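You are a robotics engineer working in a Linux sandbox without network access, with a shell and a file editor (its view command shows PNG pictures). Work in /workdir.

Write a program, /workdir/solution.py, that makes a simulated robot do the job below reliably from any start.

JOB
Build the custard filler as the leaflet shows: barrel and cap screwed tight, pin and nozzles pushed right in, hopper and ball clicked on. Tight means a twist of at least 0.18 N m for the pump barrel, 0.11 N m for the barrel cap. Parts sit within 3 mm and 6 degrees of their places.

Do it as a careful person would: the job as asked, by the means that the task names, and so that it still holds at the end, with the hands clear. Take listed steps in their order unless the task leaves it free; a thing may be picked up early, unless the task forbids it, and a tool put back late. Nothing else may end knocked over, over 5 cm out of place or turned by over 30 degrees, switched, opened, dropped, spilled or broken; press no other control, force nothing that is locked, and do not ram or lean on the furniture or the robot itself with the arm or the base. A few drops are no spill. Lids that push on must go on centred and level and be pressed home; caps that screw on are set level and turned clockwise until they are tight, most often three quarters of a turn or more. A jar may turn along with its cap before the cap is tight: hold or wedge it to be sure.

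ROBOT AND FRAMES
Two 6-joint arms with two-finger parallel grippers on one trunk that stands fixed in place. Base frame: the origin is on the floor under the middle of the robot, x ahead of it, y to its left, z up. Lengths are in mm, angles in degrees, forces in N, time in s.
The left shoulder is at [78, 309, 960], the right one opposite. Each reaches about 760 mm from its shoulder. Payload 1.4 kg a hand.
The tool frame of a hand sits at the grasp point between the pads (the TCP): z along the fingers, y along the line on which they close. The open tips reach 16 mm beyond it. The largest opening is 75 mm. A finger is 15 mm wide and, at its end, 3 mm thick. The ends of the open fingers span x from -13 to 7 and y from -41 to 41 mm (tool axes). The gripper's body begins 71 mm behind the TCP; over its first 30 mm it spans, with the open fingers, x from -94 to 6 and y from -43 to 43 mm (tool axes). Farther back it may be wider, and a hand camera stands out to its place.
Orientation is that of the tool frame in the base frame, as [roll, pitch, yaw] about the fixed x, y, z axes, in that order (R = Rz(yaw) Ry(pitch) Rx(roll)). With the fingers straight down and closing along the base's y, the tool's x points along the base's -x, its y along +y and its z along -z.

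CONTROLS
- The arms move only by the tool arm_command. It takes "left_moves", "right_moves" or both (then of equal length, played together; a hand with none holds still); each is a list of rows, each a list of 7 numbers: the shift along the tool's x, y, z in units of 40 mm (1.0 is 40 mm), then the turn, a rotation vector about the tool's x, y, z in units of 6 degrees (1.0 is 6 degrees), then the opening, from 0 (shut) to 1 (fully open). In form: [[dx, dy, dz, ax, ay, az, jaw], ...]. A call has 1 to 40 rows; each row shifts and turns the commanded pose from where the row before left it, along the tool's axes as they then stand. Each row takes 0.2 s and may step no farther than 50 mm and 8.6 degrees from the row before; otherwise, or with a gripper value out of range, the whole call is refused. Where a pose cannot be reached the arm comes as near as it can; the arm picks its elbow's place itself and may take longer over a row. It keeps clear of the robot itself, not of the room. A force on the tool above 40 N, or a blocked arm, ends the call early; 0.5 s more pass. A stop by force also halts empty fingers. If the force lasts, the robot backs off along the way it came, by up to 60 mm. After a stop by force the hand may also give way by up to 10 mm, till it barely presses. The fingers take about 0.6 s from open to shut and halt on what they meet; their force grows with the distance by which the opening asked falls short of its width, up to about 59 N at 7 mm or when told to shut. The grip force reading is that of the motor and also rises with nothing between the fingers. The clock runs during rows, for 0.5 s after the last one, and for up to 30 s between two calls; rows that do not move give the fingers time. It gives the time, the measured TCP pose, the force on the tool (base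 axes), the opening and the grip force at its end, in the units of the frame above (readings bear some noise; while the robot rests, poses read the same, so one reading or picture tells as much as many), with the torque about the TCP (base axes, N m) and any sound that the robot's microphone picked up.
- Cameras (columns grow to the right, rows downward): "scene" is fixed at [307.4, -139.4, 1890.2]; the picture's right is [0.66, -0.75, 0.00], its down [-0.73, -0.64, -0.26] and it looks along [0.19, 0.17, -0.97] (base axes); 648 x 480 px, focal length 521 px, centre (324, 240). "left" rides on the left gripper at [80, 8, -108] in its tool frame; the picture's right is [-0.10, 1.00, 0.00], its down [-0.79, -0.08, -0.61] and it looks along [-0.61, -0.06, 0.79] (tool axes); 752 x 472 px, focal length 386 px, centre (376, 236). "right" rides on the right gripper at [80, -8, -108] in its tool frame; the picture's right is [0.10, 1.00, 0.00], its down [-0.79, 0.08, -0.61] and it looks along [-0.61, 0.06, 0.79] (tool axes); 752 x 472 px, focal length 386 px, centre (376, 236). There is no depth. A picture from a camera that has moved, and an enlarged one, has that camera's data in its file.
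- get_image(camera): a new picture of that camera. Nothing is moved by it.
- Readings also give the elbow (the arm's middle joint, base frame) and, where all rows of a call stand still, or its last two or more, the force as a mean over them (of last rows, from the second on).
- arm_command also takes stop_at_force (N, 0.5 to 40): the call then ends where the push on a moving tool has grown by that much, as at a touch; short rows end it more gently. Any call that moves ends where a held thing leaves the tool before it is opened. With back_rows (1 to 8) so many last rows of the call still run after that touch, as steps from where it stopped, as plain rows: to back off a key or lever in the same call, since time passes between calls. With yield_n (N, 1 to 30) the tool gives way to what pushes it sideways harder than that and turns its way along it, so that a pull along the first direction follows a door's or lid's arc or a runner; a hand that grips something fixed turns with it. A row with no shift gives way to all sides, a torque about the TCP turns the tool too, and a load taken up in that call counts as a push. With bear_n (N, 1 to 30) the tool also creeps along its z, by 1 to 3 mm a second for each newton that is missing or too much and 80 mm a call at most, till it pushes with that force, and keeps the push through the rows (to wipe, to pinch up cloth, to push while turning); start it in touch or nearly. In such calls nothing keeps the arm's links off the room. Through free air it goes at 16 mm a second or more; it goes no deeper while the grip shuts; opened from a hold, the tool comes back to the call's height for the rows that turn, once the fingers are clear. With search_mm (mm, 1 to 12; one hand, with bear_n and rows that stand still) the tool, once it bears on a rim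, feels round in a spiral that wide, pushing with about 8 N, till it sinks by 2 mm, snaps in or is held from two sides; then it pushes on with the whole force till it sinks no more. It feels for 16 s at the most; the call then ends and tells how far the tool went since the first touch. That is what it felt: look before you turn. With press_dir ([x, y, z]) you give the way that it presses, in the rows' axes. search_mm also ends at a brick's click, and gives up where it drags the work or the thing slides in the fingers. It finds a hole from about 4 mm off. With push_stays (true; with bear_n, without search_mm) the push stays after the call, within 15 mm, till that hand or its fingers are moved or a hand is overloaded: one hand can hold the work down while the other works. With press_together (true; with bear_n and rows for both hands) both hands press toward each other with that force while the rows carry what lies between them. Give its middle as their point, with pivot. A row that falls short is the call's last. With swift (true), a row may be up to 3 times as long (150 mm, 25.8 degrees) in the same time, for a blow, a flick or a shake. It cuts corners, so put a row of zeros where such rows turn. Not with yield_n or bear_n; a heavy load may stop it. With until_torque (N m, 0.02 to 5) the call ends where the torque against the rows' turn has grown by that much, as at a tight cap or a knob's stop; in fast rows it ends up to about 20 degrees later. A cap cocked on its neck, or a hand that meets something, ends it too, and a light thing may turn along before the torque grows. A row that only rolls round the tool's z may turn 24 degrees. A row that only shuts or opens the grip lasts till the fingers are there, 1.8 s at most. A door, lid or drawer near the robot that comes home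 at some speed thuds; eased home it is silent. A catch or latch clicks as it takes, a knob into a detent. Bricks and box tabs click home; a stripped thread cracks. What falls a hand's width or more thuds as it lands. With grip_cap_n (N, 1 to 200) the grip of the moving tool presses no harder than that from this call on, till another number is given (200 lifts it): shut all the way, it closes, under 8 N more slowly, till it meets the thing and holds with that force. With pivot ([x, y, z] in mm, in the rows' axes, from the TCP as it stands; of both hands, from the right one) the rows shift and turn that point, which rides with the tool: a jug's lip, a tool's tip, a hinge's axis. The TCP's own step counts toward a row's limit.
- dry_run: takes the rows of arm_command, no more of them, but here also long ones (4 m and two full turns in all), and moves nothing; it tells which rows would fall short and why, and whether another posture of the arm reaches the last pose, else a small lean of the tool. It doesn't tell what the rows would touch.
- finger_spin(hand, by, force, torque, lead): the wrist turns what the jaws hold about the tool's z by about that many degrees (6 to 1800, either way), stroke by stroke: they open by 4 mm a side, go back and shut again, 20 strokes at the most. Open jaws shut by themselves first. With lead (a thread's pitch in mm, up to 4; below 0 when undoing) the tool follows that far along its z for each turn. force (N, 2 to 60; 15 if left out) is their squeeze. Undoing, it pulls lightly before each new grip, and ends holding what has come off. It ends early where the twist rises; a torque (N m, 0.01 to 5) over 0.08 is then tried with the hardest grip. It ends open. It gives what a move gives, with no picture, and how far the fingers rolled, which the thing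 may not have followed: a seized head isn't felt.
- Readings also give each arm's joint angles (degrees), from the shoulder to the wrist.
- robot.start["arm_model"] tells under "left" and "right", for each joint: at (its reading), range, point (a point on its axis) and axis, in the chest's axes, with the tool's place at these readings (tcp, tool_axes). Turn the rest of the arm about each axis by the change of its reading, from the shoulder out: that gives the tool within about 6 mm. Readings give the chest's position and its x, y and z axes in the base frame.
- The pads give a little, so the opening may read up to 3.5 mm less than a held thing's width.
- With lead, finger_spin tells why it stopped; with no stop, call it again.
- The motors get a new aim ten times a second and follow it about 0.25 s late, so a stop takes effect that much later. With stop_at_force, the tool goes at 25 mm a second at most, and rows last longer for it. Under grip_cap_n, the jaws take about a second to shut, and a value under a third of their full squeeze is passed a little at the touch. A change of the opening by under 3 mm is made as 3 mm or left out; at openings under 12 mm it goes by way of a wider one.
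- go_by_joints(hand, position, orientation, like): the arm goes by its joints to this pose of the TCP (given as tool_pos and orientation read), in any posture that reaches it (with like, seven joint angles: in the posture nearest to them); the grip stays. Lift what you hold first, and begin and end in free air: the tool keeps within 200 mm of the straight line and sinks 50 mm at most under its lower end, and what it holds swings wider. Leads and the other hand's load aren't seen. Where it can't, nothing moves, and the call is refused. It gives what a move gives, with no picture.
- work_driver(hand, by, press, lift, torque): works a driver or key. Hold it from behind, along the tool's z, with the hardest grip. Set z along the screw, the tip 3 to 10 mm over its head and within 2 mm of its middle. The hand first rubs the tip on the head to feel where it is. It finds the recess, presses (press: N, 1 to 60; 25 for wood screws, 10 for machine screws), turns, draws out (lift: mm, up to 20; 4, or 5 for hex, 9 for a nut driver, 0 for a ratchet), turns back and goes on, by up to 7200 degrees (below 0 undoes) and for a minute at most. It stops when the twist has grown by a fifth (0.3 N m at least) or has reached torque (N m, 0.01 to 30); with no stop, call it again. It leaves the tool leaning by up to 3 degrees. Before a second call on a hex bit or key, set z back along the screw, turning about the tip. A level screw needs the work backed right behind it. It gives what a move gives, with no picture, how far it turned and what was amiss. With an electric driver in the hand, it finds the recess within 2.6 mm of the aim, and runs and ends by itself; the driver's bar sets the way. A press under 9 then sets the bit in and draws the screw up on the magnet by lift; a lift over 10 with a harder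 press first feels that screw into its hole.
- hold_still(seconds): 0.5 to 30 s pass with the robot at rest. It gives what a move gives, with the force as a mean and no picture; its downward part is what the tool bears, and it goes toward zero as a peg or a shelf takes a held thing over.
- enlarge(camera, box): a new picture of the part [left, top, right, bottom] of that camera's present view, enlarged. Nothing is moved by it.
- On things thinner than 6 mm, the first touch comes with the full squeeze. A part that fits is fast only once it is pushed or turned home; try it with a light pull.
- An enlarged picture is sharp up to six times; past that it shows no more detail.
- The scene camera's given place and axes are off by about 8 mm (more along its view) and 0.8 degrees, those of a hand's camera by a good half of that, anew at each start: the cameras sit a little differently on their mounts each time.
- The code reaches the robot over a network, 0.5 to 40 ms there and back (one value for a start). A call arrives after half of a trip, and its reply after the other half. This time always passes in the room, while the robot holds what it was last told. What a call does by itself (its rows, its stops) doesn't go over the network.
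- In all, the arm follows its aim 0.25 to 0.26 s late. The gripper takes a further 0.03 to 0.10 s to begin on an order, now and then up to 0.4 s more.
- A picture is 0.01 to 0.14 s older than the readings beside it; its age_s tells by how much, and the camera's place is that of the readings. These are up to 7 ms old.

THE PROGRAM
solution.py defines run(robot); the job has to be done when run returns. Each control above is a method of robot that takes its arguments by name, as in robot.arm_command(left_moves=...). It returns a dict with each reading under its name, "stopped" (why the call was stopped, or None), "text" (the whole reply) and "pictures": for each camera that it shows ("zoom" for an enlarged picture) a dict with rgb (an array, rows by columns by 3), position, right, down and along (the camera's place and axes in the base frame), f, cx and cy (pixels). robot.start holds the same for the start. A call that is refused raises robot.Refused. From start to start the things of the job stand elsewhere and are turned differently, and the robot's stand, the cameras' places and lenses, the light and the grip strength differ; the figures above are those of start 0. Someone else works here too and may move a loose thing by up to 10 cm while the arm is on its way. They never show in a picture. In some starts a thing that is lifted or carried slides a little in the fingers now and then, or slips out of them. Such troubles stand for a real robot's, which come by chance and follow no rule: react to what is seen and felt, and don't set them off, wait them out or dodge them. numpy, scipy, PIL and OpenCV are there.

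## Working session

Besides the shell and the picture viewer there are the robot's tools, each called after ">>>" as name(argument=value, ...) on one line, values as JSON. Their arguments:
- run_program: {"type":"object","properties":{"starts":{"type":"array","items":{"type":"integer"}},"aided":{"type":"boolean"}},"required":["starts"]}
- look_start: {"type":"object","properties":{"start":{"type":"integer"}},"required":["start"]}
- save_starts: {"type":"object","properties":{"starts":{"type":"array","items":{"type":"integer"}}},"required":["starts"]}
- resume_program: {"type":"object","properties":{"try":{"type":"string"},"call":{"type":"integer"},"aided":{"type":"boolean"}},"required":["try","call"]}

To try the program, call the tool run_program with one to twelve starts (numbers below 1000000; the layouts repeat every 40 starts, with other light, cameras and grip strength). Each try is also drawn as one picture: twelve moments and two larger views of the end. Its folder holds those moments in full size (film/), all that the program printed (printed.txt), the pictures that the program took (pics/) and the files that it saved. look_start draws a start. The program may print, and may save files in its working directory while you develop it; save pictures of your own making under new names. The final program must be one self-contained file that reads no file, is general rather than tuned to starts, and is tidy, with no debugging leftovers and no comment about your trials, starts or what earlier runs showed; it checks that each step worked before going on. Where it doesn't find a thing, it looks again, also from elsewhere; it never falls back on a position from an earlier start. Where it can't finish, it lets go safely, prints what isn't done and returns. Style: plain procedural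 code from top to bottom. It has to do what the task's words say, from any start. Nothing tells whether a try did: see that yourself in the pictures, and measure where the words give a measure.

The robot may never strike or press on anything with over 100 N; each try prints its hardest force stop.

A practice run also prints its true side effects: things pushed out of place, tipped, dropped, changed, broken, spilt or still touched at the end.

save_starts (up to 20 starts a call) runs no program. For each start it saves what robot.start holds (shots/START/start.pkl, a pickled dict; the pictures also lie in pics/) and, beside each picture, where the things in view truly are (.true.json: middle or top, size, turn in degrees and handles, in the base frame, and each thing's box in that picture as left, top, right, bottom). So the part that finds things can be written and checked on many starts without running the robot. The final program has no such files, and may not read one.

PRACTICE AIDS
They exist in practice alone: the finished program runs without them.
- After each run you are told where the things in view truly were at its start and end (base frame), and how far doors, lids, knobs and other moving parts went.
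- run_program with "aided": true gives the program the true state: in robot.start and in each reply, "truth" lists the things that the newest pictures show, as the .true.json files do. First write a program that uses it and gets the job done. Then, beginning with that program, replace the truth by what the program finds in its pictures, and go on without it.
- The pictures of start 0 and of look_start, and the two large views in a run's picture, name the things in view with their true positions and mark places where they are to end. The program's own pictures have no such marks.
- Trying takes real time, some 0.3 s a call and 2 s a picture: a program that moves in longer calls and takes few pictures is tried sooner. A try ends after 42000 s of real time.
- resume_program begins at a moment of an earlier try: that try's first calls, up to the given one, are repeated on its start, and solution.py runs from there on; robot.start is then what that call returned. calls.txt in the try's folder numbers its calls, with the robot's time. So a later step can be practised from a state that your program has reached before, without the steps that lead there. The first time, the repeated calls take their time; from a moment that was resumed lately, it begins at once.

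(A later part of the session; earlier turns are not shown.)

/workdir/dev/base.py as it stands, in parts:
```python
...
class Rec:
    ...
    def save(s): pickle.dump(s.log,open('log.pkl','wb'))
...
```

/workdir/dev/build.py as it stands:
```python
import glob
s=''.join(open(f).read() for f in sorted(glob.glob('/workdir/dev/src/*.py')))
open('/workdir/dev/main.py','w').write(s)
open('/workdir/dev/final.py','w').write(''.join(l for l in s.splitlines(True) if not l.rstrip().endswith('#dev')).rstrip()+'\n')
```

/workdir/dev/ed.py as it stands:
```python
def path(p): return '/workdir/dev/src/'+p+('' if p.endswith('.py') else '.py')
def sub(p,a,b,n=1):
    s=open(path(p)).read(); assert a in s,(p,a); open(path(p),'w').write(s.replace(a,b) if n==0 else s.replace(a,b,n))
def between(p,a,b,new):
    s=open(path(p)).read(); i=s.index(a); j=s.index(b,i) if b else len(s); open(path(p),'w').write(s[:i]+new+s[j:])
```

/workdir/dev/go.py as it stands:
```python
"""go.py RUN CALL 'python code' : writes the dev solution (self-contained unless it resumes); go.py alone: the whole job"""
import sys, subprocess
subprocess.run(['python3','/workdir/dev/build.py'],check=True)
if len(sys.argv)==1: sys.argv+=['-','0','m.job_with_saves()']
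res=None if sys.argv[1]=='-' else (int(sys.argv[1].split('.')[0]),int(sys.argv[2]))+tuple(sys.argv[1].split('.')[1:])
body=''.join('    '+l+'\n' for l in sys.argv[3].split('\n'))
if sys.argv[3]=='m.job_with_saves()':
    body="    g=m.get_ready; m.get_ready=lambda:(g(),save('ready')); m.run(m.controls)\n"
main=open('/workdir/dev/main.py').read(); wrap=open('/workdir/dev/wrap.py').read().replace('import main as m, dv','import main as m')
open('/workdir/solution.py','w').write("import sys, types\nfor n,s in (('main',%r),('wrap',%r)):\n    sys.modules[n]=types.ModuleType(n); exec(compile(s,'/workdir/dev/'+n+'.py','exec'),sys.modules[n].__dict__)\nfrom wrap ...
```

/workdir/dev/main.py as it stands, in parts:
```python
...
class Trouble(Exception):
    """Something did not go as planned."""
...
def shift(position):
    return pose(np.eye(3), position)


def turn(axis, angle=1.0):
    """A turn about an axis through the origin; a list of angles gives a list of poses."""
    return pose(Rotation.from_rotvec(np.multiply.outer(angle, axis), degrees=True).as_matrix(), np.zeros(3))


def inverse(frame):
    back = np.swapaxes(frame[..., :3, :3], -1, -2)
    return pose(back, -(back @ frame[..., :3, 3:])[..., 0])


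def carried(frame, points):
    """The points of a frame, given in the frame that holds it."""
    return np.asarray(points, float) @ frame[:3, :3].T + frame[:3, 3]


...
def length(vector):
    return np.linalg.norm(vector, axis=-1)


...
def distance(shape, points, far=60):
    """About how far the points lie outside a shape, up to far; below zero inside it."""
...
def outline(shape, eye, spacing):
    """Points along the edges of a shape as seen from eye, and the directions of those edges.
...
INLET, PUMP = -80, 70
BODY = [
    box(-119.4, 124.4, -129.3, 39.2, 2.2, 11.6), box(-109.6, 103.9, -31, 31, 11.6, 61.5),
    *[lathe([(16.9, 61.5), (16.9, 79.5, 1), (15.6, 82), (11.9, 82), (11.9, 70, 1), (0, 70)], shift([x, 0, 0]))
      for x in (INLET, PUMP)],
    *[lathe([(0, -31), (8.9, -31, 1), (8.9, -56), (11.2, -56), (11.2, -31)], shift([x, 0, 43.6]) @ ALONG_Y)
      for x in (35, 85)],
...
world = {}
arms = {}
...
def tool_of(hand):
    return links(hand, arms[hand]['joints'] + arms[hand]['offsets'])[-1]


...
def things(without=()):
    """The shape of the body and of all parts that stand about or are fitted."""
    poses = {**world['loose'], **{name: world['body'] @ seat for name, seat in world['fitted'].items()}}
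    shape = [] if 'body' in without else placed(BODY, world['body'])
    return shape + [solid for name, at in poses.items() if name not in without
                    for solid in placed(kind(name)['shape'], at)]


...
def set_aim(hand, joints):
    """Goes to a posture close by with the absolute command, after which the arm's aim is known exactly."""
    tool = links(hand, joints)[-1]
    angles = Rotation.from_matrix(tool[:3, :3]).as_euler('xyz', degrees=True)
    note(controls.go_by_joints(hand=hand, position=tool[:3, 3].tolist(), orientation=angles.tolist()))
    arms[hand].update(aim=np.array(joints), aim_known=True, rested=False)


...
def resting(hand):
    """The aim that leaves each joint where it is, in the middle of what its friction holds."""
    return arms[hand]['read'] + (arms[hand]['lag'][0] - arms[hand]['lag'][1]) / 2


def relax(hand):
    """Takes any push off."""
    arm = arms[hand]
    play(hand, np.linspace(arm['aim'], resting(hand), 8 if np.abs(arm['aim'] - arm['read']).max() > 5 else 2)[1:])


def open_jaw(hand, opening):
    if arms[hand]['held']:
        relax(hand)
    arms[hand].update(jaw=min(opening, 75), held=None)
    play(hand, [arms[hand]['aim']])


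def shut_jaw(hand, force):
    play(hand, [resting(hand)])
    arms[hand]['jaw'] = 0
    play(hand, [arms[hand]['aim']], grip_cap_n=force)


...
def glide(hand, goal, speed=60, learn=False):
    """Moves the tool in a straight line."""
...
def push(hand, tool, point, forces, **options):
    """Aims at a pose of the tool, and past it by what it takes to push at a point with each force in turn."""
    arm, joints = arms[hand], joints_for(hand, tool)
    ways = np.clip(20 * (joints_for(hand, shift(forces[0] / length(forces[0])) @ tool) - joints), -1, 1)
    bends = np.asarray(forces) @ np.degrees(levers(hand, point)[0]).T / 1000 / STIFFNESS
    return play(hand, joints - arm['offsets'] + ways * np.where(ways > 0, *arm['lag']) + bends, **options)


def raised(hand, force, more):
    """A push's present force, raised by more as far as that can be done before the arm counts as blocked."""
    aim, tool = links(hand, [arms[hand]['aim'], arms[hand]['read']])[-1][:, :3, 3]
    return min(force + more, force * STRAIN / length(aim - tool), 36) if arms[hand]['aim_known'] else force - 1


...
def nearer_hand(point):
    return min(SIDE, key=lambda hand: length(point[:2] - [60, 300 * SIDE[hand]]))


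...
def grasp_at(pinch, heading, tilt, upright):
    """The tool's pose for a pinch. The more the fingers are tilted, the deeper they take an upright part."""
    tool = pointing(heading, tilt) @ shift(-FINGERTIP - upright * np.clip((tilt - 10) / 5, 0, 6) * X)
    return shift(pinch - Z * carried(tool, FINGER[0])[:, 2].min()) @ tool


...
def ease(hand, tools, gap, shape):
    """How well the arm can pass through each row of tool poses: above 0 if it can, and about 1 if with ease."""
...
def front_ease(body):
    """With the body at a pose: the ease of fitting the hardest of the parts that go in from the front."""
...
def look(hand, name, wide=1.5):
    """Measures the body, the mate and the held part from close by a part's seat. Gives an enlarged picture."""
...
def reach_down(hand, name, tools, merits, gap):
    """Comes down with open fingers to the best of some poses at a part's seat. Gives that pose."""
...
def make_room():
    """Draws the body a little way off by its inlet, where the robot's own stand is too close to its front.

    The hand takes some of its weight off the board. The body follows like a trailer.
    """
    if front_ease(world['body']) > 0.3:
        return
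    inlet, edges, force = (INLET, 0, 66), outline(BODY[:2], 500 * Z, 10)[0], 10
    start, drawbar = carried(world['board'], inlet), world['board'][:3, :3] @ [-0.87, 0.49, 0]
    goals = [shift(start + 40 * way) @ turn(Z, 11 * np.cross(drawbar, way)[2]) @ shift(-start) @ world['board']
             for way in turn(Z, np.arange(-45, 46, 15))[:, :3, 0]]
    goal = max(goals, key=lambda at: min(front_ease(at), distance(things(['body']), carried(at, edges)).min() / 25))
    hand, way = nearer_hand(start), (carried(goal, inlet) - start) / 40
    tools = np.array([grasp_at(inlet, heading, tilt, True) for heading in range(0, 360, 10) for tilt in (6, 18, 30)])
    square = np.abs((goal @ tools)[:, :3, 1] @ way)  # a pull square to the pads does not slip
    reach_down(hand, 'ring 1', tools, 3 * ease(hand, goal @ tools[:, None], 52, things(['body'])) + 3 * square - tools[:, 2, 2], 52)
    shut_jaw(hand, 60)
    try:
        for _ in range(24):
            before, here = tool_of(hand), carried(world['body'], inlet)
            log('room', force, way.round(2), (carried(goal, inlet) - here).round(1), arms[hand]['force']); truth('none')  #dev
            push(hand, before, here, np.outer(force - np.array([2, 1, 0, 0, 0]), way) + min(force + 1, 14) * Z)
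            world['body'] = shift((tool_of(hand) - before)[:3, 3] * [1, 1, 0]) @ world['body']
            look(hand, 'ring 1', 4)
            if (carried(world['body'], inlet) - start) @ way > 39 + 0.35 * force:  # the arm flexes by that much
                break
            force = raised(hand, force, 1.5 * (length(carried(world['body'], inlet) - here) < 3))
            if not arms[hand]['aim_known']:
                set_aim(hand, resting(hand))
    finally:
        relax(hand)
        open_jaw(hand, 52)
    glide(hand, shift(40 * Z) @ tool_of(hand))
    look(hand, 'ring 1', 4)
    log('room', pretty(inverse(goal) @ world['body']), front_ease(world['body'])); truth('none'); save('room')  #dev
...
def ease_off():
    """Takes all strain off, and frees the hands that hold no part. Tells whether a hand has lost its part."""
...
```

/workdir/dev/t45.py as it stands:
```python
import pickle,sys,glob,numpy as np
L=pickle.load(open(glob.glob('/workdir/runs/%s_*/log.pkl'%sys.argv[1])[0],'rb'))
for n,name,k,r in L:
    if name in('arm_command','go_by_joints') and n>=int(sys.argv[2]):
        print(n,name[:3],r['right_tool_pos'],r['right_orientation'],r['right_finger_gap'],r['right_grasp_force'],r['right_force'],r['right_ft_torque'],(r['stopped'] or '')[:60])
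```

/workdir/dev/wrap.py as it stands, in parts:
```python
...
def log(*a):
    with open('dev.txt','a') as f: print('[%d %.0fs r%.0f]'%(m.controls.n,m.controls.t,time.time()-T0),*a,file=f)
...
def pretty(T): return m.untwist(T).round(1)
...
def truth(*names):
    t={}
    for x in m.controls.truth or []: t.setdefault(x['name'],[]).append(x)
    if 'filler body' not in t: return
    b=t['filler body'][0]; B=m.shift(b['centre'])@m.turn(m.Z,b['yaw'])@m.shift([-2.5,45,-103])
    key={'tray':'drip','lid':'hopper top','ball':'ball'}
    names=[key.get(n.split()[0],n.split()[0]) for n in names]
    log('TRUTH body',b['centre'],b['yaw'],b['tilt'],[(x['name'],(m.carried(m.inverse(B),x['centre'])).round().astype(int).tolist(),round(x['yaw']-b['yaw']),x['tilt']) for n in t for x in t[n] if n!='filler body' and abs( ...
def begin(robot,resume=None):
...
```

```bash
cd /workdir; grep -E "room|TRUTH|STOPPED" runs/077_start44/dev.txt | cut -c1-160 | sed 's/TRUTH body/T/' | tail -40; python3 dev/t45.py 077 98 | cut -c1-90
```

```text
[123 174s r87] T [397.0, -332.0, 855.0] -138.0 0 []
[127 177s r95] room 14.478493106918778 [1. 0. 0.] [30.9 -1.7 -4.2] [-15.2  -0.9 -14.9]
[127 177s r95] T [398.0, -332.0, 855.0] -138.0 0 []
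[131 180s r104] room 14.339917254254564 [1. 0. 0.] [30.4 -1.3 -4.3] [-13.5   -0.9  -13.76]
[131 180s r104] T [398.0, -332.0, 855.0] -139.0 0 []
[135 183s r112] room 14.270905102432133 [1. 0. 0.] [30.1 -1.2 -4.2] [-14.22  -0.98 -14.66]
[135 183s r112] T [398.0, -332.0, 855.0] -139.0 0 []
[139 187s r121] room 14.269691988210955 [1. 0. 0.] [29.5 -0.9 -4.3] [-12.88  -0.93 -13.96]
[139 187s r121] T [399.0, -332.0, 855.0] -139.0 0 []
[143 190s r130] room 14.23156003123066 [1. 0. 0.] [29.  -0.7 -4.2] [-14.18  -0.86 -13.7 ]
[143 190s r130] T [399.0, -332.0, 855.0] -139.0 0 []
[147 193s r137] room 14.228111019549148 [1. 0. 0.] [28.1  0.1 -4.2] [-14.6   -0.78 -14.72]
[147 193s r137] T [400.0, -332.0, 855.0] -139.0 0 []
[151 196s r145] room 14.25582484462959 [1. 0. 0.] [26.6  0.7 -4.4] [-15.91  -0.96 -14.78]
[151 196s r145] T [401.0, -332.0, 855.0] -140.0 0 []
[155 199s r153] room 14.165154116527672 [1. 0. 0.] [26.4  1.1 -4.2] [-14.32  -0.83 -15.08]
[155 199s r153] T [402.0, -332.0, 855.0] -140.0 0 []
[159 202s r161] room 14.152888275660748 [1. 0. 0.] [25.9  1.2 -4.2] [-15.19  -1.   -14.68]
[159 202s r161] T [402.0, -332.0, 855.0] -140.0 0 []
[163 205s r168] room 14.143088535077583 [1. 0. 0.] [25.4  1.6 -4.2] [-13.51  -0.87 -14.  ]
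[163 205s r168] T [403.0, -332.0, 855.0] -140.0 0 []
[167 208s r175] room 14.120981802486938 [1. 0. 0.] [25.   1.9 -4.3] [-13.94  -0.93 -14.4 ]
[167 208s r175] T [403.0, -332.0, 855.0] -140.0 0 []
[171 211s r182] room 14.094908326049325 [1. 0. 0.] [24.7  2.  -4.3] [-13.32  -0.74 -14.36]
[171 211s r182] T [403.0, -332.0, 855.0] -140.0 0 []
[175 214s r189] room 14.072000564106125 [1. 0. 0.] [24.3  2.2 -4.4] [-13.02  -0.62 -13.93]
[175 214s r189] T [404.0, -332.0, 855.0] -140.0 0 []
[179 218s r196] room 14.02999949555843 [1. 0. 0.] [24.3  2.7 -4.2] [-14.78  -0.85 -14.5 ]
[179 218s r196] T [404.0, -332.0, 855.0] -140.0 0 []
[183 220s r205] room 14.101176416236099 [1. 0. 0.] [22.9  3.  -4.2] [-12.76  -0.93 -13.93]
[183 220s r205] T [405.0, -333.0, 855.0] -141.0 0 []
[187 224s r212] room 14.104121906808132 [1. 0. 0.] [21.9  3.7 -4.3] [-14.14  -0.94 -14.14]
[187 224s r212] T [406.0, -333.0, 855.0] -141.0 0 []
[191 227s r220] room 14.121748210941057 [1. 0. 0.] [20.3  5.1 -4.4] [-14.63  -0.73 -15.57]
[191 227s r220] T [407.0, -333.0, 855.0] -142.0 0 []
[201 236s r236] room [ 23.3 -14.8   0.4  -0.6   0.3  -2.8] -1.0
[201 236s r236] T [408.0, -333.0, 855.0] -142.0 0 []
[201 236s r236] STATE room
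    make_room(); stand_back()
  File "/workdir/dev/main.py", line 2047, in make_room
98 arm [482.2, -304.9, 834.9] [-177.1, 8.5, -86.8] 51.9 0.1 [-0.2, 0.8, 1.5] [-0.02, -0.07
99 arm [483.8, -304.9, 835.0] [-176.7, 8.4, -86.7] 33.5 58.2 [0.1, -0.3, 1.0] [0.07, -0.09
100 arm [487.5, -305.0, 837.9] [-176.0, 8.2, -86.5] 33.5 58.5 [-11.4, -0.2, -9.2] [0.11, -
104 arm [487.6, -305.9, 837.9] [-176.0, 8.3, -86.6] 33.5 58.1 [-15.0, 0.9, -10.5] [0.01, -
108 arm [488.4, -306.2, 838.1] [-175.8, 8.3, -86.6] 33.5 57.9 [-13.7, -0.8, -11.4] [0.0, 0
112 arm [491.1, -307.3, 839.1] [-175.2, 8.2, -86.9] 33.5 57.7 [-13.9, -0.4, -13.7] [0.21, 
116 arm [492.3, -307.2, 839.5] [-175.0, 8.2, -87.1] 33.5 57.6 [-13.5, -1.1, -16.3] [0.06, 
120 arm [493.7, -307.3, 839.6] [-174.7, 8.1, -87.2] 33.6 58.1 [-14.1, -1.6, -14.6] [0.14, 
124 arm [495.1, -308.1, 839.9] [-174.4, 8.1, -87.4] 33.6 58.2 [-13.9, -1.0, -14.7] [0.11, 
128 arm [495.6, -308.5, 840.0] [-174.3, 8.1, -87.5] 33.6 57.6 [-13.8, -1.0, -13.3] [0.1, 0
132 arm [495.8, -308.6, 840.1] [-174.3, 8.0, -87.6] 33.6 57.5 [-14.9, -1.2, -14.0] [0.13, 
136 arm [496.6, -308.9, 840.2] [-174.2, 8.0, -87.7] 33.6 57.7 [-13.3, -1.2, -14.7] [0.08, 
140 arm [496.9, -309.2, 840.2] [-174.1, 8.0, -87.8] 33.6 58.0 [-13.4, -0.5, -13.5] [0.12, 
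144 arm [497.8, -309.9, 840.4] [-174.0, 8.0, -88.0] 33.6 58.0 [-13.3, -1.7, -13.7] [0.09, 
148 arm [499.4, -310.4, 840.5] [-174.0, 8.0, -88.4] 33.6 58.2 [-15.7, -0.3, -14.9] [0.12, 
152 arm [499.9, -310.8, 840.6] [-174.0, 7.9, -88.5] 33.6 57.9 [-14.4, -0.7, -15.4] [0.05, 
156 arm [500.1, -310.8, 840.3] [-173.9, 7.9, -88.6] 33.6 57.8 [-15.0, -1.5, -14.3] [0.12, 
160 arm [500.7, -311.4, 840.6] [-173.9, 7.9, -88.6] 33.6 58.3 [-13.4, -0.3, -14.9] [0.04, 
164 arm [500.9, -311.6, 840.7] [-173.8, 7.9, -88.7] 33.6 58.3 [-14.9, -0.2, -15.3] [0.07, 
168 arm [501.4, -311.7, 840.8] [-173.8, 7.9, -88.7] 33.7 58.4 [-13.1, -0.4, -13.8] [0.07, 
172 arm [501.7, -311.8, 840.8] [-173.7, 7.9, -88.8] 33.7 57.8 [-13.0, -1.8, -14.2] [0.06, 
176 arm [501.7, -312.2, 840.8] [-173.7, 7.9, -88.9] 33.7 57.9 [-15.0, -0.3, -14.6] [0.04, 
180 arm [503.2, -312.8, 840.9] [-173.7, 7.9, -89.0] 33.7 58.0 [-12.9, -0.5, -14.6] [0.06, 
184 arm [504.3, -313.3, 841.2] [-173.7, 7.9, -89.2] 33.7 57.7 [-13.9, -0.6, -13.8] [0.08, 
188 arm [505.6, -314.7, 841.6] [-173.4, 7.9, -89.3] 33.7 57.5 [-14.0, -0.3, -15.8] [0.05, 
192 arm [506.1, -315.0, 841.7] [-173.4, 7.8, -89.4] 33.9 58.7 [-16.0, -0.8, -15.0] [0.11, 
196 arm [501.5, -315.4, 837.7] [-174.5, 7.9, -89.7] 33.7 57.8 [5.3, -0.3, 0.0] [0.03, 0.63
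197 arm [503.1, -316.2, 839.4] [-174.3, 7.9, -89.8] 51.8 0.1 [0.1, -0.1, 0.1] [0.03, 0.04,
198 arm [503.0, -316.9, 879.4] [-174.6, 8.0, -89.9] 51.8 0.0 [-0.6, 0.1, -1.7] [0.0, -0.02
```

```bash
cd /workdir/dev; python3 - <<'E'
from ed import *
sub('h_job',"np.outer(force - np.array([2, 1, 0, 0, 0]), way) + min(force + 1, 14) * Z)","np.outer(force - np.array([2, 1, 0, 0, 0]), way + 1.5 * Z))")
sub('h_job',"outline(BODY[:2], 500 * Z, 10)[0], 10\n","outline(BODY[:2], 500 * Z, 10)[0], 9\n")
sub('h_job',"raised(hand, force, 1.5 * (length(carried(world['body'], inlet) - here) < 3))","raised(hand, force, length(carried(world['body'], inlet) - here) < 3)")
E
python3 go.py 69.57 76 "make_room(); stand_back()"
```

```text
(no output)
```

>>> resume_program(try="069_start57", call=76, aided=true)

```text
start 57: the program ran to its end; ended at 238 s after 122 calls; force stops 0; side effects: none; picture: runs/078_start57/film.png
truly, at the start (base frame, mm): filler body middle [376.0, -328.0, 855.0], turned -135.0 degrees; valve cone middle [490.0, -92.0, 764.0], turned -135.0 degrees; seal ring middle [603.0, 21.0, 763.0], turned -135.0 degrees; valve cone middle [448.0, -135.0, 764.0], turned -135.0 degrees; seal ring middle [543.0, -39.0, 763.0], turned -135.0 degrees; return spring middle [275.0, -499.0, 767.0], turned -135.0 degrees; piston middle [532.0, -177.0, 788.0], turned -135.0 degrees; dose collar middle [226.0, -549.0, 759.0], turned -135.0 degrees; pump handle middle [208.0, -687.0, 776.0], turned -135.0 degrees; pivot pin middle [97.0, -541.0, 772.0], turned -135.0 degrees; drip catcher middle [315.0, -581.0, 761.0], turned -135.0 degrees; filling nozzle middle [197.0, -436.0, 772.0], turned -135.0 degrees; filling nozzle middle [148.0, -486.0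, 772.0], turned -135.0 degrees; hopper top middle [625.0, -240.0, 767.0], turned -135.0 degrees; pump barrel middle [659.0, -49.0, 789.0], turned -135.0 degrees; barrel cap middle [596.0, -113.0, 761.0], turned -135.0 degrees
truly, at the end (base frame, mm): filler body middle [406.0, -321.0, 855.0], turned -139.0 degrees; valve cone middle [491.0, -92.0, 764.0], turned -135.0 degrees; seal ring middle [604.0, 22.0, 763.0], turned -135.0 degrees; valve cone middle [448.0, -134.0, 764.0], turned -135.0 degrees; seal ring middle [544.0, -39.0, 763.0], turned -135.0 degrees; return spring middle [276.0, -499.0, 767.0], turned -135.0 degrees; piston middle [533.0, -177.0, 788.0], turned -135.0 degrees; dose collar middle [227.0, -549.0, 759.0], turned -135.0 degrees; pump handle middle [209.0, -687.0, 776.0], turned -135.0 degrees; pivot pin middle [99.0, -540.0, 772.0], turned -135.0 degrees; drip catcher middle [315.0, -580.0, 761.0], turned -135.0 degrees; filling nozzle middle [198.0, -436.0, 772.0], turned -135.0 degrees; filling nozzle middle [149.0, -485.0, 772.0], turned -135.0 degrees; hopper top middle [626.0, -240.0, 767.0], turned -135.0 degrees; pump barrel middle [660.0, -49.0, 789.0], turned -135.0 degrees; barrel cap middle [597.0, -113.0, 761.0], turned -135.0 degrees
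```

```bash
cd /workdir; grep -E "room|TRUTH|STOPPED" runs/078_start57/dev.txt | cut -c1-160 | sed 's/TRUTH body/T/' | paste - - | tail -26; python3 dev/t45.py 078 92 | cut -c1-86
```

```text
[92 148s r33] room 9 [0.97 0.26 0.  ] [39.9 11.9 -2.3] [-3.33 -0.34 -0.01]	[92 148s r33] T [376.0, -328.0, 855.0] -135.0 0 []
[96 151s r40] room 9 [0.97 0.26 0.  ] [36.5 10.8 -5.5] [-12.11  -2.2  -13.02]	[96 151s r40] T [376.0, -328.0, 855.0] -135.0 0 []
[100 154s r46] room 10 [0.97 0.26 0.  ] [35.8 10.7 -5.9] [-12.28  -1.97 -14.21]	[100 154s r46] T [376.0, -328.0, 855.0] -135.0 0 []
[104 157s r54] room 10 [0.97 0.26 0.  ] [31.9 10.7 -6.2] [-12.12  -2.95 -16.45]	[104 157s r54] T [379.0, -327.0, 855.0] -136.0 0 []
[108 160s r61] room 11 [0.97 0.26 0.  ] [30.9 10.6 -6.3] [-12.83  -2.69 -15.42]	[108 160s r61] T [380.0, -327.0, 855.0] -136.0 0 []
[112 163s r68] room 12 [0.97 0.26 0.  ] [29.9 10.6 -6.6] [-12.76  -3.46 -17.63]	[112 163s r68] T [381.0, -327.0, 855.0] -136.0 0 []
[116 166s r75] room 13 [0.97 0.26 0.  ] [27.6 10.5 -6.8] [-11.91  -3.33 -17.61]	[116 166s r75] T [382.0, -327.0, 855.0] -137.0 0 []
[120 169s r82] room 12.911684440527093 [0.97 0.26 0.  ] [25.9 10.4 -7.6] [-11.    -3.35 -17.72]	[120 169s r82] T [383.0, -327.0, 855.0] -137.0 0 []
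[124 172s r88] room 12.805520897882667 [0.97 0.26 0.  ] [24.3 10.4 -8.2] [-11.58  -3.5  -18.05]	[124 172s r88] T [385.0, -327.0, 856.0] -137.0 0 []
[128 175s r94] room 12.805520897882667 [0.97 0.26 0.  ] [17.7 10.1 -9.4] [-12.69  -3.95 -19.54]	[128 175s r94] T [391.0, -325.0, 856.0] -138.0 1 []
[132 178s r101] room 12.514979900409962 [0.97 0.26 0.  ] [ 14.2  10.  -10.4] [-13.12  -3.8  -19.23]	[132 178s r101] T [394.0, -325.0, 857.0] -138.0 1 []
[136 181s r107] room 12.240364095534709 [0.97 0.26 0.  ] [ 12.6   9.9 -10.9] [-13.66  -3.77 -19.16]	[136 181s r107] T [396.0, -325.0, 857.0] -138.0 1 []
[140 184s r113] room 12.103332048889522 [0.97 0.26 0.  ] [ 11.9   9.8 -10.9] [-13.55  -3.66 -19.13]	[140 184s r113] T [396.0, -324.0, 857.0] -138.0 1 []
[144 186s r119] room 12.065803447391009 [0.97 0.26 0.  ] [ 11.8   9.8 -11.1] [-12.69  -3.37 -19.04]	[144 186s r119] T [396.0, -324.0, 857.0] -138.0 1 []
[148 190s r124] room 12.064342259579483 [0.97 0.26 0.  ] [ 11.6   9.8 -11.1] [-11.54  -3.46 -18.63]	[148 190s r124] T [397.0, -324.0, 857.0] -138.0 1 []
[152 192s r131] room 12.069344889660151 [0.97 0.26 0.  ] [ 11.2   9.8 -11. ] [-12.13  -3.28 -18.63]	[152 192s r131] T [397.0, -324.0, 857.0] -138.0 1 []
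[156 196s r137] room 12.066606057598019 [0.97 0.26 0.  ] [ 10.8   9.8 -11.1] [-12.55  -3.22 -18.73]	[156 196s r137] T [397.0, -324.0, 857.0] -138.0 1 []
[160 198s r144] room 12.041013905848615 [0.97 0.26 0.  ] [ 10.7   9.8 -11.1] [-11.42  -3.5  -18.18]	[160 198s r144] T [397.0, -324.0, 857.0] -138.0 1 []
[164 201s r150] room 12.035064551781575 [0.97 0.26 0.  ] [ 10.5   9.8 -11.1] [-12.19  -3.48 -18.47]	[164 201s r150] T [398.0, -324.0, 857.0] -138.0 1 []
[168 204s r156] room 12.125367134786533 [0.97 0.26 0.  ] [  8.6   9.7 -11.1] [-12.08  -2.82 -18.3 ]	[168 204s r156] T [399.0, -324.0, 857.0] -139.0 1 []
[172 207s r162] room 12.116525033663088 [0.97 0.26 0.  ] [  6.    9.5 -11.9] [-12.12  -3.75 -18.59]	[172 207s r162] T [402.0, -323.0, 858.0] -139.0 1 []
[176 210s r169] room 11.934588219990848 [0.97 0.26 0.  ] [  4.7   9.5 -12.1] [-14.1   -3.83 -19.39]	[176 210s r169] T [403.0, -323.0, 857.0] -139.0 1 []
[180 213s r175] room 11.867532873246072 [0.97 0.26 0.  ] [  4.    9.3 -12.1] [-14.07  -3.23 -19.17]	[180 213s r175] T [404.0, -323.0, 858.0] -139.0 1 []
[184 216s r181] room 11.821153016271056 [0.97 0.26 0.  ] [  3.8   9.3 -12. ] [-12.26  -3.37 -18.55]	[184 216s r181] T [404.0, -323.0, 858.0] -139.0 1 []
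[194 225s r195] room [14.4 -0.3  4.5  1.  -0.8 -3.9] 0.15821984646220735	[194 225s r195] T [406.0, -321.0, 855.0] -139.0 0 []
[194 225s r195] STATE room	
92 arm [463.2, -302.3, 831.4] [179.7, 5.8, -86.8] 33.6 60.1 [-4.8, -0.9, -0.2] [0.15, 
93 arm [466.9, -300.0, 833.9] [-179.4, 5.9, -86.4] 33.6 59.9 [-12.1, -1.8, -13.6] [0.0
97 arm [467.5, -299.9, 834.4] [-179.2, 5.9, -86.5] 33.6 59.9 [-12.3, -1.3, -14.1] [-0.
101 arm [470.8, -301.0, 834.9] [-178.5, 5.9, -86.9] 33.6 59.9 [-9.9, -1.2, -15.5] [-0.
105 arm [472.0, -301.3, 835.1] [-178.2, 5.9, -87.1] 33.6 60.2 [-11.6, -3.0, -14.6] [0.
109 arm [473.0, -301.3, 835.4] [-178.0, 5.8, -87.2] 33.6 59.9 [-13.1, -3.3, -17.9] [-0
113 arm [475.1, -301.7, 835.8] [-177.5, 5.8, -87.4] 33.6 60.5 [-11.1, -3.9, -18.4] [-0
117 arm [476.9, -301.5, 836.5] [-177.1, 5.8, -87.5] 33.6 60.6 [-10.4, -3.4, -17.3] [-0
121 arm [478.3, -301.4, 837.4] [-176.9, 5.8, -87.5] 33.6 59.9 [-11.6, -4.4, -18.7] [-0
125 arm [484.7, -300.8, 839.3] [-175.6, 5.9, -87.6] 33.6 60.2 [-11.6, -4.2, -18.7] [0.
129 arm [487.8, -300.5, 840.4] [-175.0, 5.9, -87.6] 33.9 60.2 [-14.0, -4.0, -19.4] [0.
133 arm [489.4, -300.3, 841.3] [-174.6, 5.9, -87.6] 33.9 60.2 [-13.5, -3.9, -20.1] [0.
137 arm [490.0, -300.3, 841.3] [-174.6, 6.1, -87.6] 33.9 60.1 [-15.7, -3.5, -20.1] [-0
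141 arm [490.3, -300.4, 841.5] [-174.5, 6.0, -87.6] 33.9 59.7 [-12.8, -4.1, -19.4] [-0
145 arm [490.5, -300.4, 841.5] [-174.5, 6.0, -87.6] 33.9 60.4 [-12.6, -3.4, -18.4] [-0
149 arm [490.9, -300.3, 841.5] [-174.5, 6.0, -87.6] 33.9 59.6 [-12.8, -2.9, -18.4] [-0
153 arm [491.2, -300.3, 841.6] [-174.5, 6.1, -87.7] 33.9 60.0 [-12.6, -4.5, -19.1] [-0
157 arm [491.4, -300.4, 841.6] [-174.4, 6.1, -87.7] 33.9 60.4 [-10.7, -3.4, -18.1] [-0
161 arm [491.5, -300.5, 841.7] [-174.4, 6.0, -87.7] 33.9 59.8 [-12.0, -3.7, -18.9] [-0
165 arm [493.3, -300.5, 841.9] [-174.2, 6.1, -87.7] 33.9 60.2 [-13.0, -3.2, -19.6] [-0
169 arm [495.8, -300.3, 842.9] [-173.8, 6.1, -87.7] 33.9 60.0 [-14.5, -3.6, -17.6] [-0
173 arm [496.8, -300.0, 843.0] [-173.7, 6.1, -87.7] 33.9 59.9 [-17.1, -3.3, -19.5] [-0
177 arm [497.6, -299.9, 843.4] [-173.6, 6.2, -87.7] 33.9 60.3 [-13.3, -3.4, -19.7] [-0
181 arm [497.9, -299.9, 843.4] [-173.6, 6.2, -87.7] 33.9 59.7 [-12.3, -3.7, -19.0] [-0
185 arm [498.0, -299.9, 843.3] [-173.6, 6.2, -87.8] 33.9 60.3 [-11.9, -3.7, -18.9] [-0
189 arm [494.7, -301.1, 835.9] [-174.8, 6.2, -87.9] 34.2 60.4 [6.9, -0.5, -2.9] [0.01,
190 arm [496.8, -301.0, 837.6] [-174.5, 6.2, -87.9] 52.2 0.2 [1.2, -1.1, -0.3] [0.0, -
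191 arm [495.9, -302.3, 876.2] [-175.1, 6.2, -88.0] 52.2 0.1 [-0.4, -0.8, -1.4] [0.0, 
195 arm [496.1, -302.6, 876.2] [-175.1, 6.2, -88.1] 52.2 0.0 [-1.7, -0.2, 0.0] [-0.01,
196 go_ [496.1, -302.3, 876.3] [-175.0, 6.2, -88.0] 52.2 0.1 [-0.6, -0.1, -0.7] [-0.02
197 arm [495.4, -302.4, 904.4] [-175.7, 6.2, -88.1] 52.2 0.0 [1.3, 0.6, -1.1] [0.0, -0
198 arm [272.7, -371.2, 1035.3] [179.0, 8.5, 158.3] 52.2 0.0 [0.7, 0.3, 0.6] [-0.01, 0
```

```bash
cd /workdir/dev; python3 - <<'E'
from ed import *
between('h_job',"    hand, way = nearer_hand(start)","    shut_jaw(hand, 60)","""    hand, way = nearer_hand(start), (carried(goal, inlet) - start) / 40
    tools = np.array([grasp_at(inlet, heading, tilt, True) for heading in range(0, 360, 10) for tilt in (-24, -12, 0, 12, 24)])
    in_line = (goal @ tools)[:, :3, 2] @ -(way + 1.2 * Z)  # the soft wrist bears a pull along the fingers best
    reach_down(hand, 'ring 1', tools, 2 * ease(hand, goal @ tools[:, None], 52, things(['body'])) + 6 * in_line, 52)
""")
sub('h_job',"way + 1.5 * Z))","way + 1.2 * Z))")
sub('h_job',"outline(BODY[:2], 500 * Z, 10)[0], 9\n","outline(BODY[:2], 500 * Z, 10)[0], 10\n")
E
python3 go.py 69.57 76 "make_room(); stand_back()"
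```

```text
(no output)
```

>>> resume_program(try="069_start57", call=76, aided=true)

```text
start 57: the program ran to its end; ended at 225 s after 118 calls; force stops 0; side effects: none; picture: runs/079_start57/film.png
truly, at the start (base frame, mm): filler body middle [376.0, -328.0, 855.0], turned -135.0 degrees; valve cone middle [490.0, -92.0, 764.0], turned -135.0 degrees; seal ring middle [603.0, 21.0, 763.0], turned -135.0 degrees; valve cone middle [448.0, -135.0, 764.0], turned -135.0 degrees; seal ring middle [543.0, -39.0, 763.0], turned -135.0 degrees; return spring middle [275.0, -499.0, 767.0], turned -135.0 degrees; piston middle [532.0, -177.0, 788.0], turned -135.0 degrees; dose collar middle [226.0, -549.0, 759.0], turned -135.0 degrees; pump handle middle [208.0, -687.0, 776.0], turned -135.0 degrees; pivot pin middle [97.0, -541.0, 772.0], turned -135.0 degrees; drip catcher middle [315.0, -581.0, 761.0], turned -135.0 degrees; filling nozzle middle [197.0, -436.0, 772.0], turned -135.0 degrees; filling nozzle middle [148.0, -486.0, 772.0], turned -135.0 degrees; hopper top middle [625.0, -240.0, 767.0], turned -135.0 degrees; pump barrel middle [659.0, -49.0, 789.0], turned -135.0 degrees; barrel cap middle [596.0, -113.0, 761.0], turned -135.0 degrees
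truly, at the end (base frame, mm): filler body middle [393.0, -323.0, 855.0], turned -138.0 degrees; valve cone middle [491.0, -92.0, 764.0], turned -135.0 degrees; seal ring middle [604.0, 22.0, 763.0], turned -135.0 degrees; valve cone middle [449.0, -134.0, 764.0], turned -135.0 degrees; seal ring middle [544.0, -39.0, 763.0], turned -135.0 degrees; piston middle [534.0, -176.0, 788.0], turned -135.0 degrees; pump handle middle [210.0, -687.0, 776.0], turned -135.0 degrees; pivot pin middle [99.0, -540.0, 772.0], turned -135.0 degrees; hopper top middle [626.0, -240.0, 767.0], turned -135.0 degrees; pump barrel middle [660.0, -49.0, 789.0], turned -135.0 degrees; barrel cap middle [597.0, -113.0, 761.0], turned -135.0 degrees; ball grip middle [174.0, -602.0, 767.0], turned -135.0 degrees; custard hopper middle [731.0, -133.0, 806.0], turned -135.0 degrees; filler board middle [393.0, -347.0, 756.0], turned -135.0 degrees; red tea towel middle [908.0, -318.0, 765.0], its own corners [[925.0, -273.0, 741.0], [1039.0, -326.0, 745.0], [956.0, -377.0, 760.0], [767.0, -382.0, 743.0]], 20% lying open
    make_room(); stand_back()
    ~~~~~~~~~^^
  File "/workdir/dev/main.py", line 2047, in make_room
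    raise Trouble('the body still stands too close')
main.Trouble: the body still stands too close
```

```bash
cd /workdir; grep -E "room|TRUTH|STOPPED" runs/079_start57/dev.txt | cut -c1-160 | sed 's/.*TRUTH body/T/; s/\[0.97 0.26 0.  \]//' | paste - - | tail -26; python3 dev/t45.py 079 90 | cut -c1-66 | sed -n '1~3p'
```

```text
[96 148s r36] room 10  [36.4 11.3 -5.6] [-15.54  -2.45 -12.38]	T [376.0, -328.0, 855.0] -135.0 0 []
[100 151s r43] room 11  [36.1 11.2 -5.8] [-14.04  -2.88 -12.72]	T [376.0, -328.0, 855.0] -135.0 0 []
[104 154s r50] room 12  [35.4 11.2 -6.1] [-13.41  -3.14 -13.63]	T [376.0, -327.0, 855.0] -135.0 0 []
[108 157s r57] room 12  [29.8 10.7 -6.3] [-11.94  -3.2  -14.92]	T [381.0, -326.0, 855.0] -136.0 0 []
[112 160s r65] room 13  [29.3 10.7 -6.4] [-13.6   -3.22 -14.79]	T [381.0, -326.0, 855.0] -136.0 0 []
[116 163s r73] room 14  [27.5 10.5 -6.9] [-13.83  -3.88 -17.17]	T [383.0, -326.0, 855.0] -136.0 0 []
[120 166s r82] room 14.16948667576571  [26.4 10.4 -7.3] [-13.03  -3.97 -17.4 ]	T [383.0, -326.0, 855.0] -136.0 0 []
[124 169s r90] room 14.050042665255107  [25.9 10.4 -7.4] [-13.46  -3.77 -17.43]	T [384.0, -326.0, 855.0] -136.0 0 []
[128 172s r99] room 14.01319528807941  [25.7 10.4 -7.3] [-13.96  -3.84 -17.63]	T [384.0, -326.0, 855.0] -136.0 0 []
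[132 175s r107] room 14.009119819165363  [25.5 10.4 -7.3] [-13.61  -4.04 -17.11]	T [384.0, -326.0, 855.0] -136.0 0 []
[136 178s r115] room 14.016921743091133  [25.2 10.4 -7.3] [-13.15  -3.77 -16.84]	T [384.0, -326.0, 855.0] -137.0 0 []
[140 182s r123] room 14.041937921573656  [24.5 10.4 -7.5] [-14.12  -3.96 -17.36]	T [385.0, -326.0, 855.0] -137.0 0 []
[144 185s r131] room 13.959700417655107  [24.2 10.4 -7.5] [-14.05  -4.14 -17.72]	T [385.0, -326.0, 855.0] -137.0 0 []
[148 188s r139] room 13.944450058975743  [24.1 10.3 -7.5] [-12.28  -3.29 -16.59]	T [385.0, -326.0, 855.0] -137.0 0 []
[152 191s r146] room 13.945038948707598  [23.9 10.3 -7.3] [-13.19  -3.78 -17.06]	T [386.0, -325.0, 855.0] -137.0 0 []
[156 194s r153] room 13.939119042171978  [23.7 10.3 -7.2] [-12.24  -3.59 -16.9 ]	T [386.0, -325.0, 855.0] -137.0 0 []
[160 197s r161] room 13.94569908638247  [23.5 10.3 -7.2] [-11.18  -3.73 -16.61]	T [386.0, -325.0, 855.0] -137.0 0 []
[164 200s r169] room 13.925777337242481  [23.4 10.3 -7.2] [-13.64  -3.89 -16.31]	T [386.0, -325.0, 855.0] -137.0 0 []
[168 203s r177] room 13.95116376874823  [23.2 10.3 -7.5] [-12.24  -3.72 -16.73]	T [386.0, -325.0, 855.0] -137.0 0 []
[172 206s r184] room 13.988853830466704  [22.2 10.2 -7.5] [-13.32  -3.58 -17.38]	T [387.0, -325.0, 855.0] -137.0 0 []
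[176 210s r193] room 13.988853830466704  [19.1  9.9 -7.4] [-14.11  -3.89 -17.06]	T [390.0, -324.0, 855.0] -137.0 0 []
[180 213s r203] room 13.85247895580234  [16.3  9.7 -7.5] [-13.81  -3.57 -16.86]	T [393.0, -324.0, 855.0] -138.0 0 []
[184 216s r212] room 13.565935401185467  [15.8  9.7 -7.5] [-13.54  -4.   -17.2 ]	T [393.0, -323.0, 855.0] -138.0 0 []
[194 225s r230] room [24.2 -8.4  4.8  0.8 -0.9 -2.8] -1.0	T [393.0, -323.0, 855.0] -138.0 0 []
[194 225s r230] STATE room	    make_room(); stand_back()
  File "/workdir/dev/main.py", line 2047, in make_room	
90 arm [462.2, -299.9, 829.8] [179.6, -0.2, -86.7] 51.9 0.1 [0.0, 
93 arm [466.7, -299.2, 832.6] [-179.3, -0.2, -86.5] 33.6 60.0 [-15
105 arm [473.0, -299.0, 833.8] [-177.8, -0.2, -86.9] 33.6 60.0 [-1
117 arm [476.2, -298.9, 834.9] [-177.2, 0.0, -87.1] 33.6 60.0 [-13
129 arm [477.0, -299.0, 834.9] [-177.1, 0.0, -87.2] 33.6 59.4 [-14
141 arm [478.3, -298.9, 835.2] [-176.9, 0.1, -87.2] 33.6 60.0 [-14
153 arm [478.9, -299.0, 834.9] [-176.9, 0.1, -87.3] 33.6 59.9 [-11
165 arm [479.3, -298.8, 835.1] [-176.8, 0.1, -87.3] 33.6 59.9 [-12
177 arm [485.9, -298.3, 836.0] [-175.5, 0.2, -87.3] 33.9 60.2 [-13
189 arm [481.7, -299.9, 832.3] [-176.6, 0.2, -87.6] 33.9 60.5 [1.2
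```

```bash
cd /workdir/dev; python3 - <<'E'
from ed import *
between('h_job','def make_room():','def ease_off():','''def make_room():
    """Draws the body a little way off by its inlet, where the robot's own stand is too close to its front.

    The hand takes some of its weight off the board and wags it along. The body follows like a trailer.
    """
    if front_ease(world['body']) > 0.3:
        return
    inlet, edges, force = (INLET, 0, 66), outline(BODY[:2], 500 * Z, 10)[0], 8
    start, drawbar = carried(world['board'], inlet), world['board'][:3, :3] @ [-0.87, 0.49, 0]
    goals = [shift(start + 42 * way) @ turn(Z, 12 * np.cross(drawbar, way)[2]) @ shift(-start) @ world['board']
             for way in turn(Z, np.arange(-45, 46, 15))[:, :3, 0]]
    goal = max(goals, key=lambda at: min(front_ease(at), distance(things(['body']), carried(at, edges)).min() / 25))
    hand, way = nearer_hand(start), (carried(goal, inlet) - start) / 42
    tools = np.array([grasp_at(inlet, heading, tilt, True) for heading in range(0, 360, 10) for tilt in (6, 18, 30)])
    reach_down(hand, 'ring 1', tools, 3 * ease(hand, goal @ tools[:, None], 52, things(['body'])) - tools[:, 2, 2], 52)
    shut_jaw(hand, 60)
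    try:
        for _ in range(24):
            before, here = tool_of(hand), carried(world['body'], inlet)
            wag = np.cross(Z, way) * np.sign(np.cross(here - start, way)[2])
            log('room', round(force, 1), way.round(2), (carried(goal, inlet) - here).round(1), arms[hand]['force']); truth('none')  #dev
            push(hand, before, here, np.outer(force - np.array([2, 1, 0, 0, 0]), way + 0.45 * wag + 1.4 * Z))
            world['body'] = shift((tool_of(hand) - before)[:3, 3] * [1, 1, 0]) @ world['body']
            look(hand, 'ring 1', 4)
            if (carried(world['body'], inlet) - start) @ way > 40 + 0.35 * force:  # the arm flexes by that much
                break
            force = raised(hand, force, (carried(world['body'], inlet) - here) @ way < 2)
            if not arms[hand]['aim_known']:
                set_aim(hand, resting(hand))
    finally:
        relax(hand)
        open_jaw(hand, 52)
    glide(hand, shift(40 * Z) @ tool_of(hand))
    look(hand, 'ring 1', 4)
    log('room', pretty(inverse(goal) @ world['body']), front_ease(world['body'])); truth('none'); save('room')  #dev
    if front_ease(world['body']) < 0.15:
        raise Trouble('the body still stands too close')


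''')
E
python3 go.py 69.57 76 "make_room(); stand_back()"
```

```text
(no output)
```

>>> resume_program(try="069_start57", call=76, aided=true)

```text
start 57: the program ran to its end; ended at 204 s after 74 calls; force stops 0; side effects: none; picture: runs/080_start57/film.png
truly, at the start (base frame, mm): filler body middle [376.0, -328.0, 855.0], turned -135.0 degrees; valve cone middle [490.0, -92.0, 764.0], turned -135.0 degrees; seal ring middle [603.0, 21.0, 763.0], turned -135.0 degrees; valve cone middle [448.0, -135.0, 764.0], turned -135.0 degrees; seal ring middle [543.0, -39.0, 763.0], turned -135.0 degrees; return spring middle [275.0, -499.0, 767.0], turned -135.0 degrees; piston middle [532.0, -177.0, 788.0], turned -135.0 degrees; dose collar middle [226.0, -549.0, 759.0], turned -135.0 degrees; pump handle middle [208.0, -687.0, 776.0], turned -135.0 degrees; pivot pin middle [97.0, -541.0, 772.0], turned -135.0 degrees; drip catcher middle [315.0, -581.0, 761.0], turned -135.0 degrees; filling nozzle middle [197.0, -436.0, 772.0], turned -135.0 degrees; filling nozzle middle [148.0, -486.0, 772.0], turned -135.0 degrees; hopper top middle [625.0, -240.0, 767.0], turned -135.0 degrees; pump barrel middle [659.0, -49.0, 789.0], turned -135.0 degrees; barrel cap middle [596.0, -113.0, 761.0], turned -135.0 degrees
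truly, at the end (base frame, mm): filler body middle [405.0, -337.0, 855.0], turned -146.0 degrees; valve cone middle [490.0, -92.0, 764.0], turned -135.0 degrees; seal ring middle [603.0, 21.0, 763.0], turned -135.0 degrees; valve cone middle [448.0, -135.0, 764.0], turned -135.0 degrees; seal ring middle [543.0, -39.0, 763.0], turned -135.0 degrees; return spring middle [276.0, -499.0, 767.0], turned -135.0 degrees; piston middle [533.0, -177.0, 788.0], turned -135.0 degrees; dose collar middle [226.0, -549.0, 759.0], turned -135.0 degrees; pump handle middle [209.0, -687.0, 776.0], turned -135.0 degrees; pivot pin middle [98.0, -541.0, 772.0], turned -135.0 degrees; drip catcher middle [315.0, -581.0, 761.0], turned -135.0 degrees; filling nozzle middle [198.0, -436.0, 772.0], turned -135.0 degrees; filling nozzle middle [148.0, -486.0, 772.0], turned -135.0 degrees; hopper top middle [625.0, -240.0, 767.0], turned -135.0 degrees; pump barrel middle [660.0, -49.0, 789.0], turned -135.0 degrees; barrel cap middle [596.0, -113.0, 761.0], turned -135.0 degrees
```

```bash
cd /workdir; R=$(ls -d runs/*_start57 | tail -1); echo $R; grep -E "room|TRUTH|STOPPED" $R/dev.txt | cut -c1-160 | sed 's/.*TRUTH body/T/; s/\[0.97 0.26 0.  \]//' | paste - - | tail -28
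```

```text
runs/080_start57
[92 148s r34] room 8 [ 0.87 -0.5   0.  ] [ 37.6 -19.7  -2.1] [-1.22 -0.14  0.15]	T [376.0, -328.0, 855.0] -135.0 0 []
[96 151s r40] room 8 [ 0.87 -0.5   0.  ] [ 34.4 -20.3  -4.9] [-11.05   0.55 -10.39]	T [376.0, -328.0, 855.0] -135.0 0 []
[100 154s r47] room 8 [ 0.87 -0.5   0.  ] [ 30.5 -13.6  -5.6] [ -4.4    5.78 -14.01]	T [380.0, -329.0, 855.0] -137.0 0 []
[104 157s r54] room 9 [ 0.87 -0.5   0.  ] [ 29.3 -13.9  -5.4] [-10.6    1.01 -11.64]	T [380.0, -329.0, 855.0] -137.0 0 []
[108 160s r61] room 10 [ 0.87 -0.5   0.  ] [ 28.5 -14.   -5.9] [-13.14   0.85 -12.66]	T [380.0, -329.0, 855.0] -137.0 0 []
[112 164s r68] room 11 [ 0.87 -0.5   0.  ] [ 26.5 -14.   -6.2] [-10.85   0.95 -14.74]	T [381.0, -330.0, 855.0] -137.0 0 []
[116 166s r75] room 12 [ 0.87 -0.5   0.  ] [ 25.4 -13.5  -6.6] [-10.21   0.9  -15.46]	T [382.0, -330.0, 855.0] -138.0 0 []
[120 169s r82] room 12 [ 0.87 -0.5   0.  ] [ 21.2 -11.7  -7. ] [-11.58   0.37 -15.67]	T [385.0, -330.0, 855.0] -139.0 0 []
[124 172s r89] room 12 [ 0.87 -0.5   0.  ] [16.6 -9.1 -7.2] [-12.44  -0.17 -17.4 ]	T [389.0, -331.0, 855.0] -140.0 0 []
[128 176s r96] room 12 [ 0.87 -0.5   0.  ] [11.1 -5.7 -7.4] [-12.88  -0.39 -17.72]	T [394.0, -333.0, 855.0] -142.0 0 []
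[132 179s r103] room 12.0 [ 0.87 -0.5   0.  ] [ 5.9 -1.3 -7.9] [-12.68  -0.24 -17.77]	T [399.0, -335.0, 855.0] -144.0 0 []
[136 182s r110] room 11.6 [ 0.87 -0.5   0.  ] [ 1.3  2.8 -8.1] [-12.96  -0.56 -17.61]	T [403.0, -336.0, 855.0] -145.0 0 []
[146 191s r125] room [ 8.4  2.1  4.7  1.  -0.7 -2.2] 0.4832961779999095	T [405.0, -337.0, 855.0] -146.0 0 []
[146 191s r125] STATE room	
```

```bash
cd /workdir/dev; python3 go.py 69.44 82 "make_room(); stand_back()"
```

```text
(no output)
```

>>> resume_program(try="069_start44", call=82, aided=true)

```text
start 44: the program ran to its end; ended at 215 s after 78 calls; force stops 0; side effects: none; picture: runs/081_start44/film.png
truly, at the start (base frame, mm): filler body middle [392.0, -331.0, 855.0], turned -137.0 degrees; valve cone middle [513.0, -99.0, 764.0], turned -137.0 degrees; seal ring middle [629.0, 11.0, 763.0], turned -137.0 degrees; valve cone middle [470.0, -141.0, 764.0], turned -137.0 degrees; seal ring middle [568.0, -48.0, 763.0], turned -137.0 degrees; return spring middle [287.0, -500.0, 767.0], turned -137.0 degrees; piston middle [553.0, -185.0, 788.0], turned -137.0 degrees; dose collar middle [236.0, -548.0, 759.0], turned -137.0 degrees; pump handle middle [214.0, -686.0, 776.0], turned -137.0 degrees; pivot pin middle [108.0, -536.0, 772.0], turned -137.0 degrees; drip catcher middle [324.0, -582.0, 761.0], turned -137.0 degrees; filling nozzle middle [211.0, -434.0, 772.0], turned -137.0 degrees; filling nozzle middle [160.0, -483.0, 772.0], turned -137.0 degrees; hopper top middle [644.0, -251.0, 767.0], turned -137.0 degrees; pump barrel middle [684.0, -61.0, 789.0], turned -137.0 degrees; barrel cap middle [619.0, -123.0, 761.0], turned -137.0 degrees
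truly, at the end (base frame, mm): filler body middle [439.0, -322.0, 855.0], turned -143.0 degrees; valve cone middle [514.0, -99.0, 764.0], turned -137.0 degrees; seal ring middle [630.0, 11.0, 763.0], turned -137.0 degrees; valve cone middle [470.0, -140.0, 764.0], turned -137.0 degrees; seal ring middle [568.0, -47.0, 763.0], turned -137.0 degrees; return spring middle [287.0, -500.0, 767.0], turned -137.0 degrees; piston middle [554.0, -185.0, 788.0], turned -137.0 degrees; dose collar middle [237.0, -548.0, 759.0], turned -137.0 degrees; pump handle middle [215.0, -686.0, 776.0], turned -137.0 degrees; pivot pin middle [109.0, -536.0, 772.0], turned -137.0 degrees; drip catcher middle [324.0, -582.0, 761.0], turned -137.0 degrees; filling nozzle middle [211.0, -434.0, 772.0], turned -136.0 degrees; filling nozzle middle [161.0, -482.0, 772.0], turned -136.0 degrees; hopper top middle [644.0, -251.0, 767.0], turned -137.0 degrees; pump barrel middle [685.0, -61.0, 789.0], turned -137.0 degrees; barrel cap middle [619.0, -123.0, 761.0], turned -137.0 degrees
```

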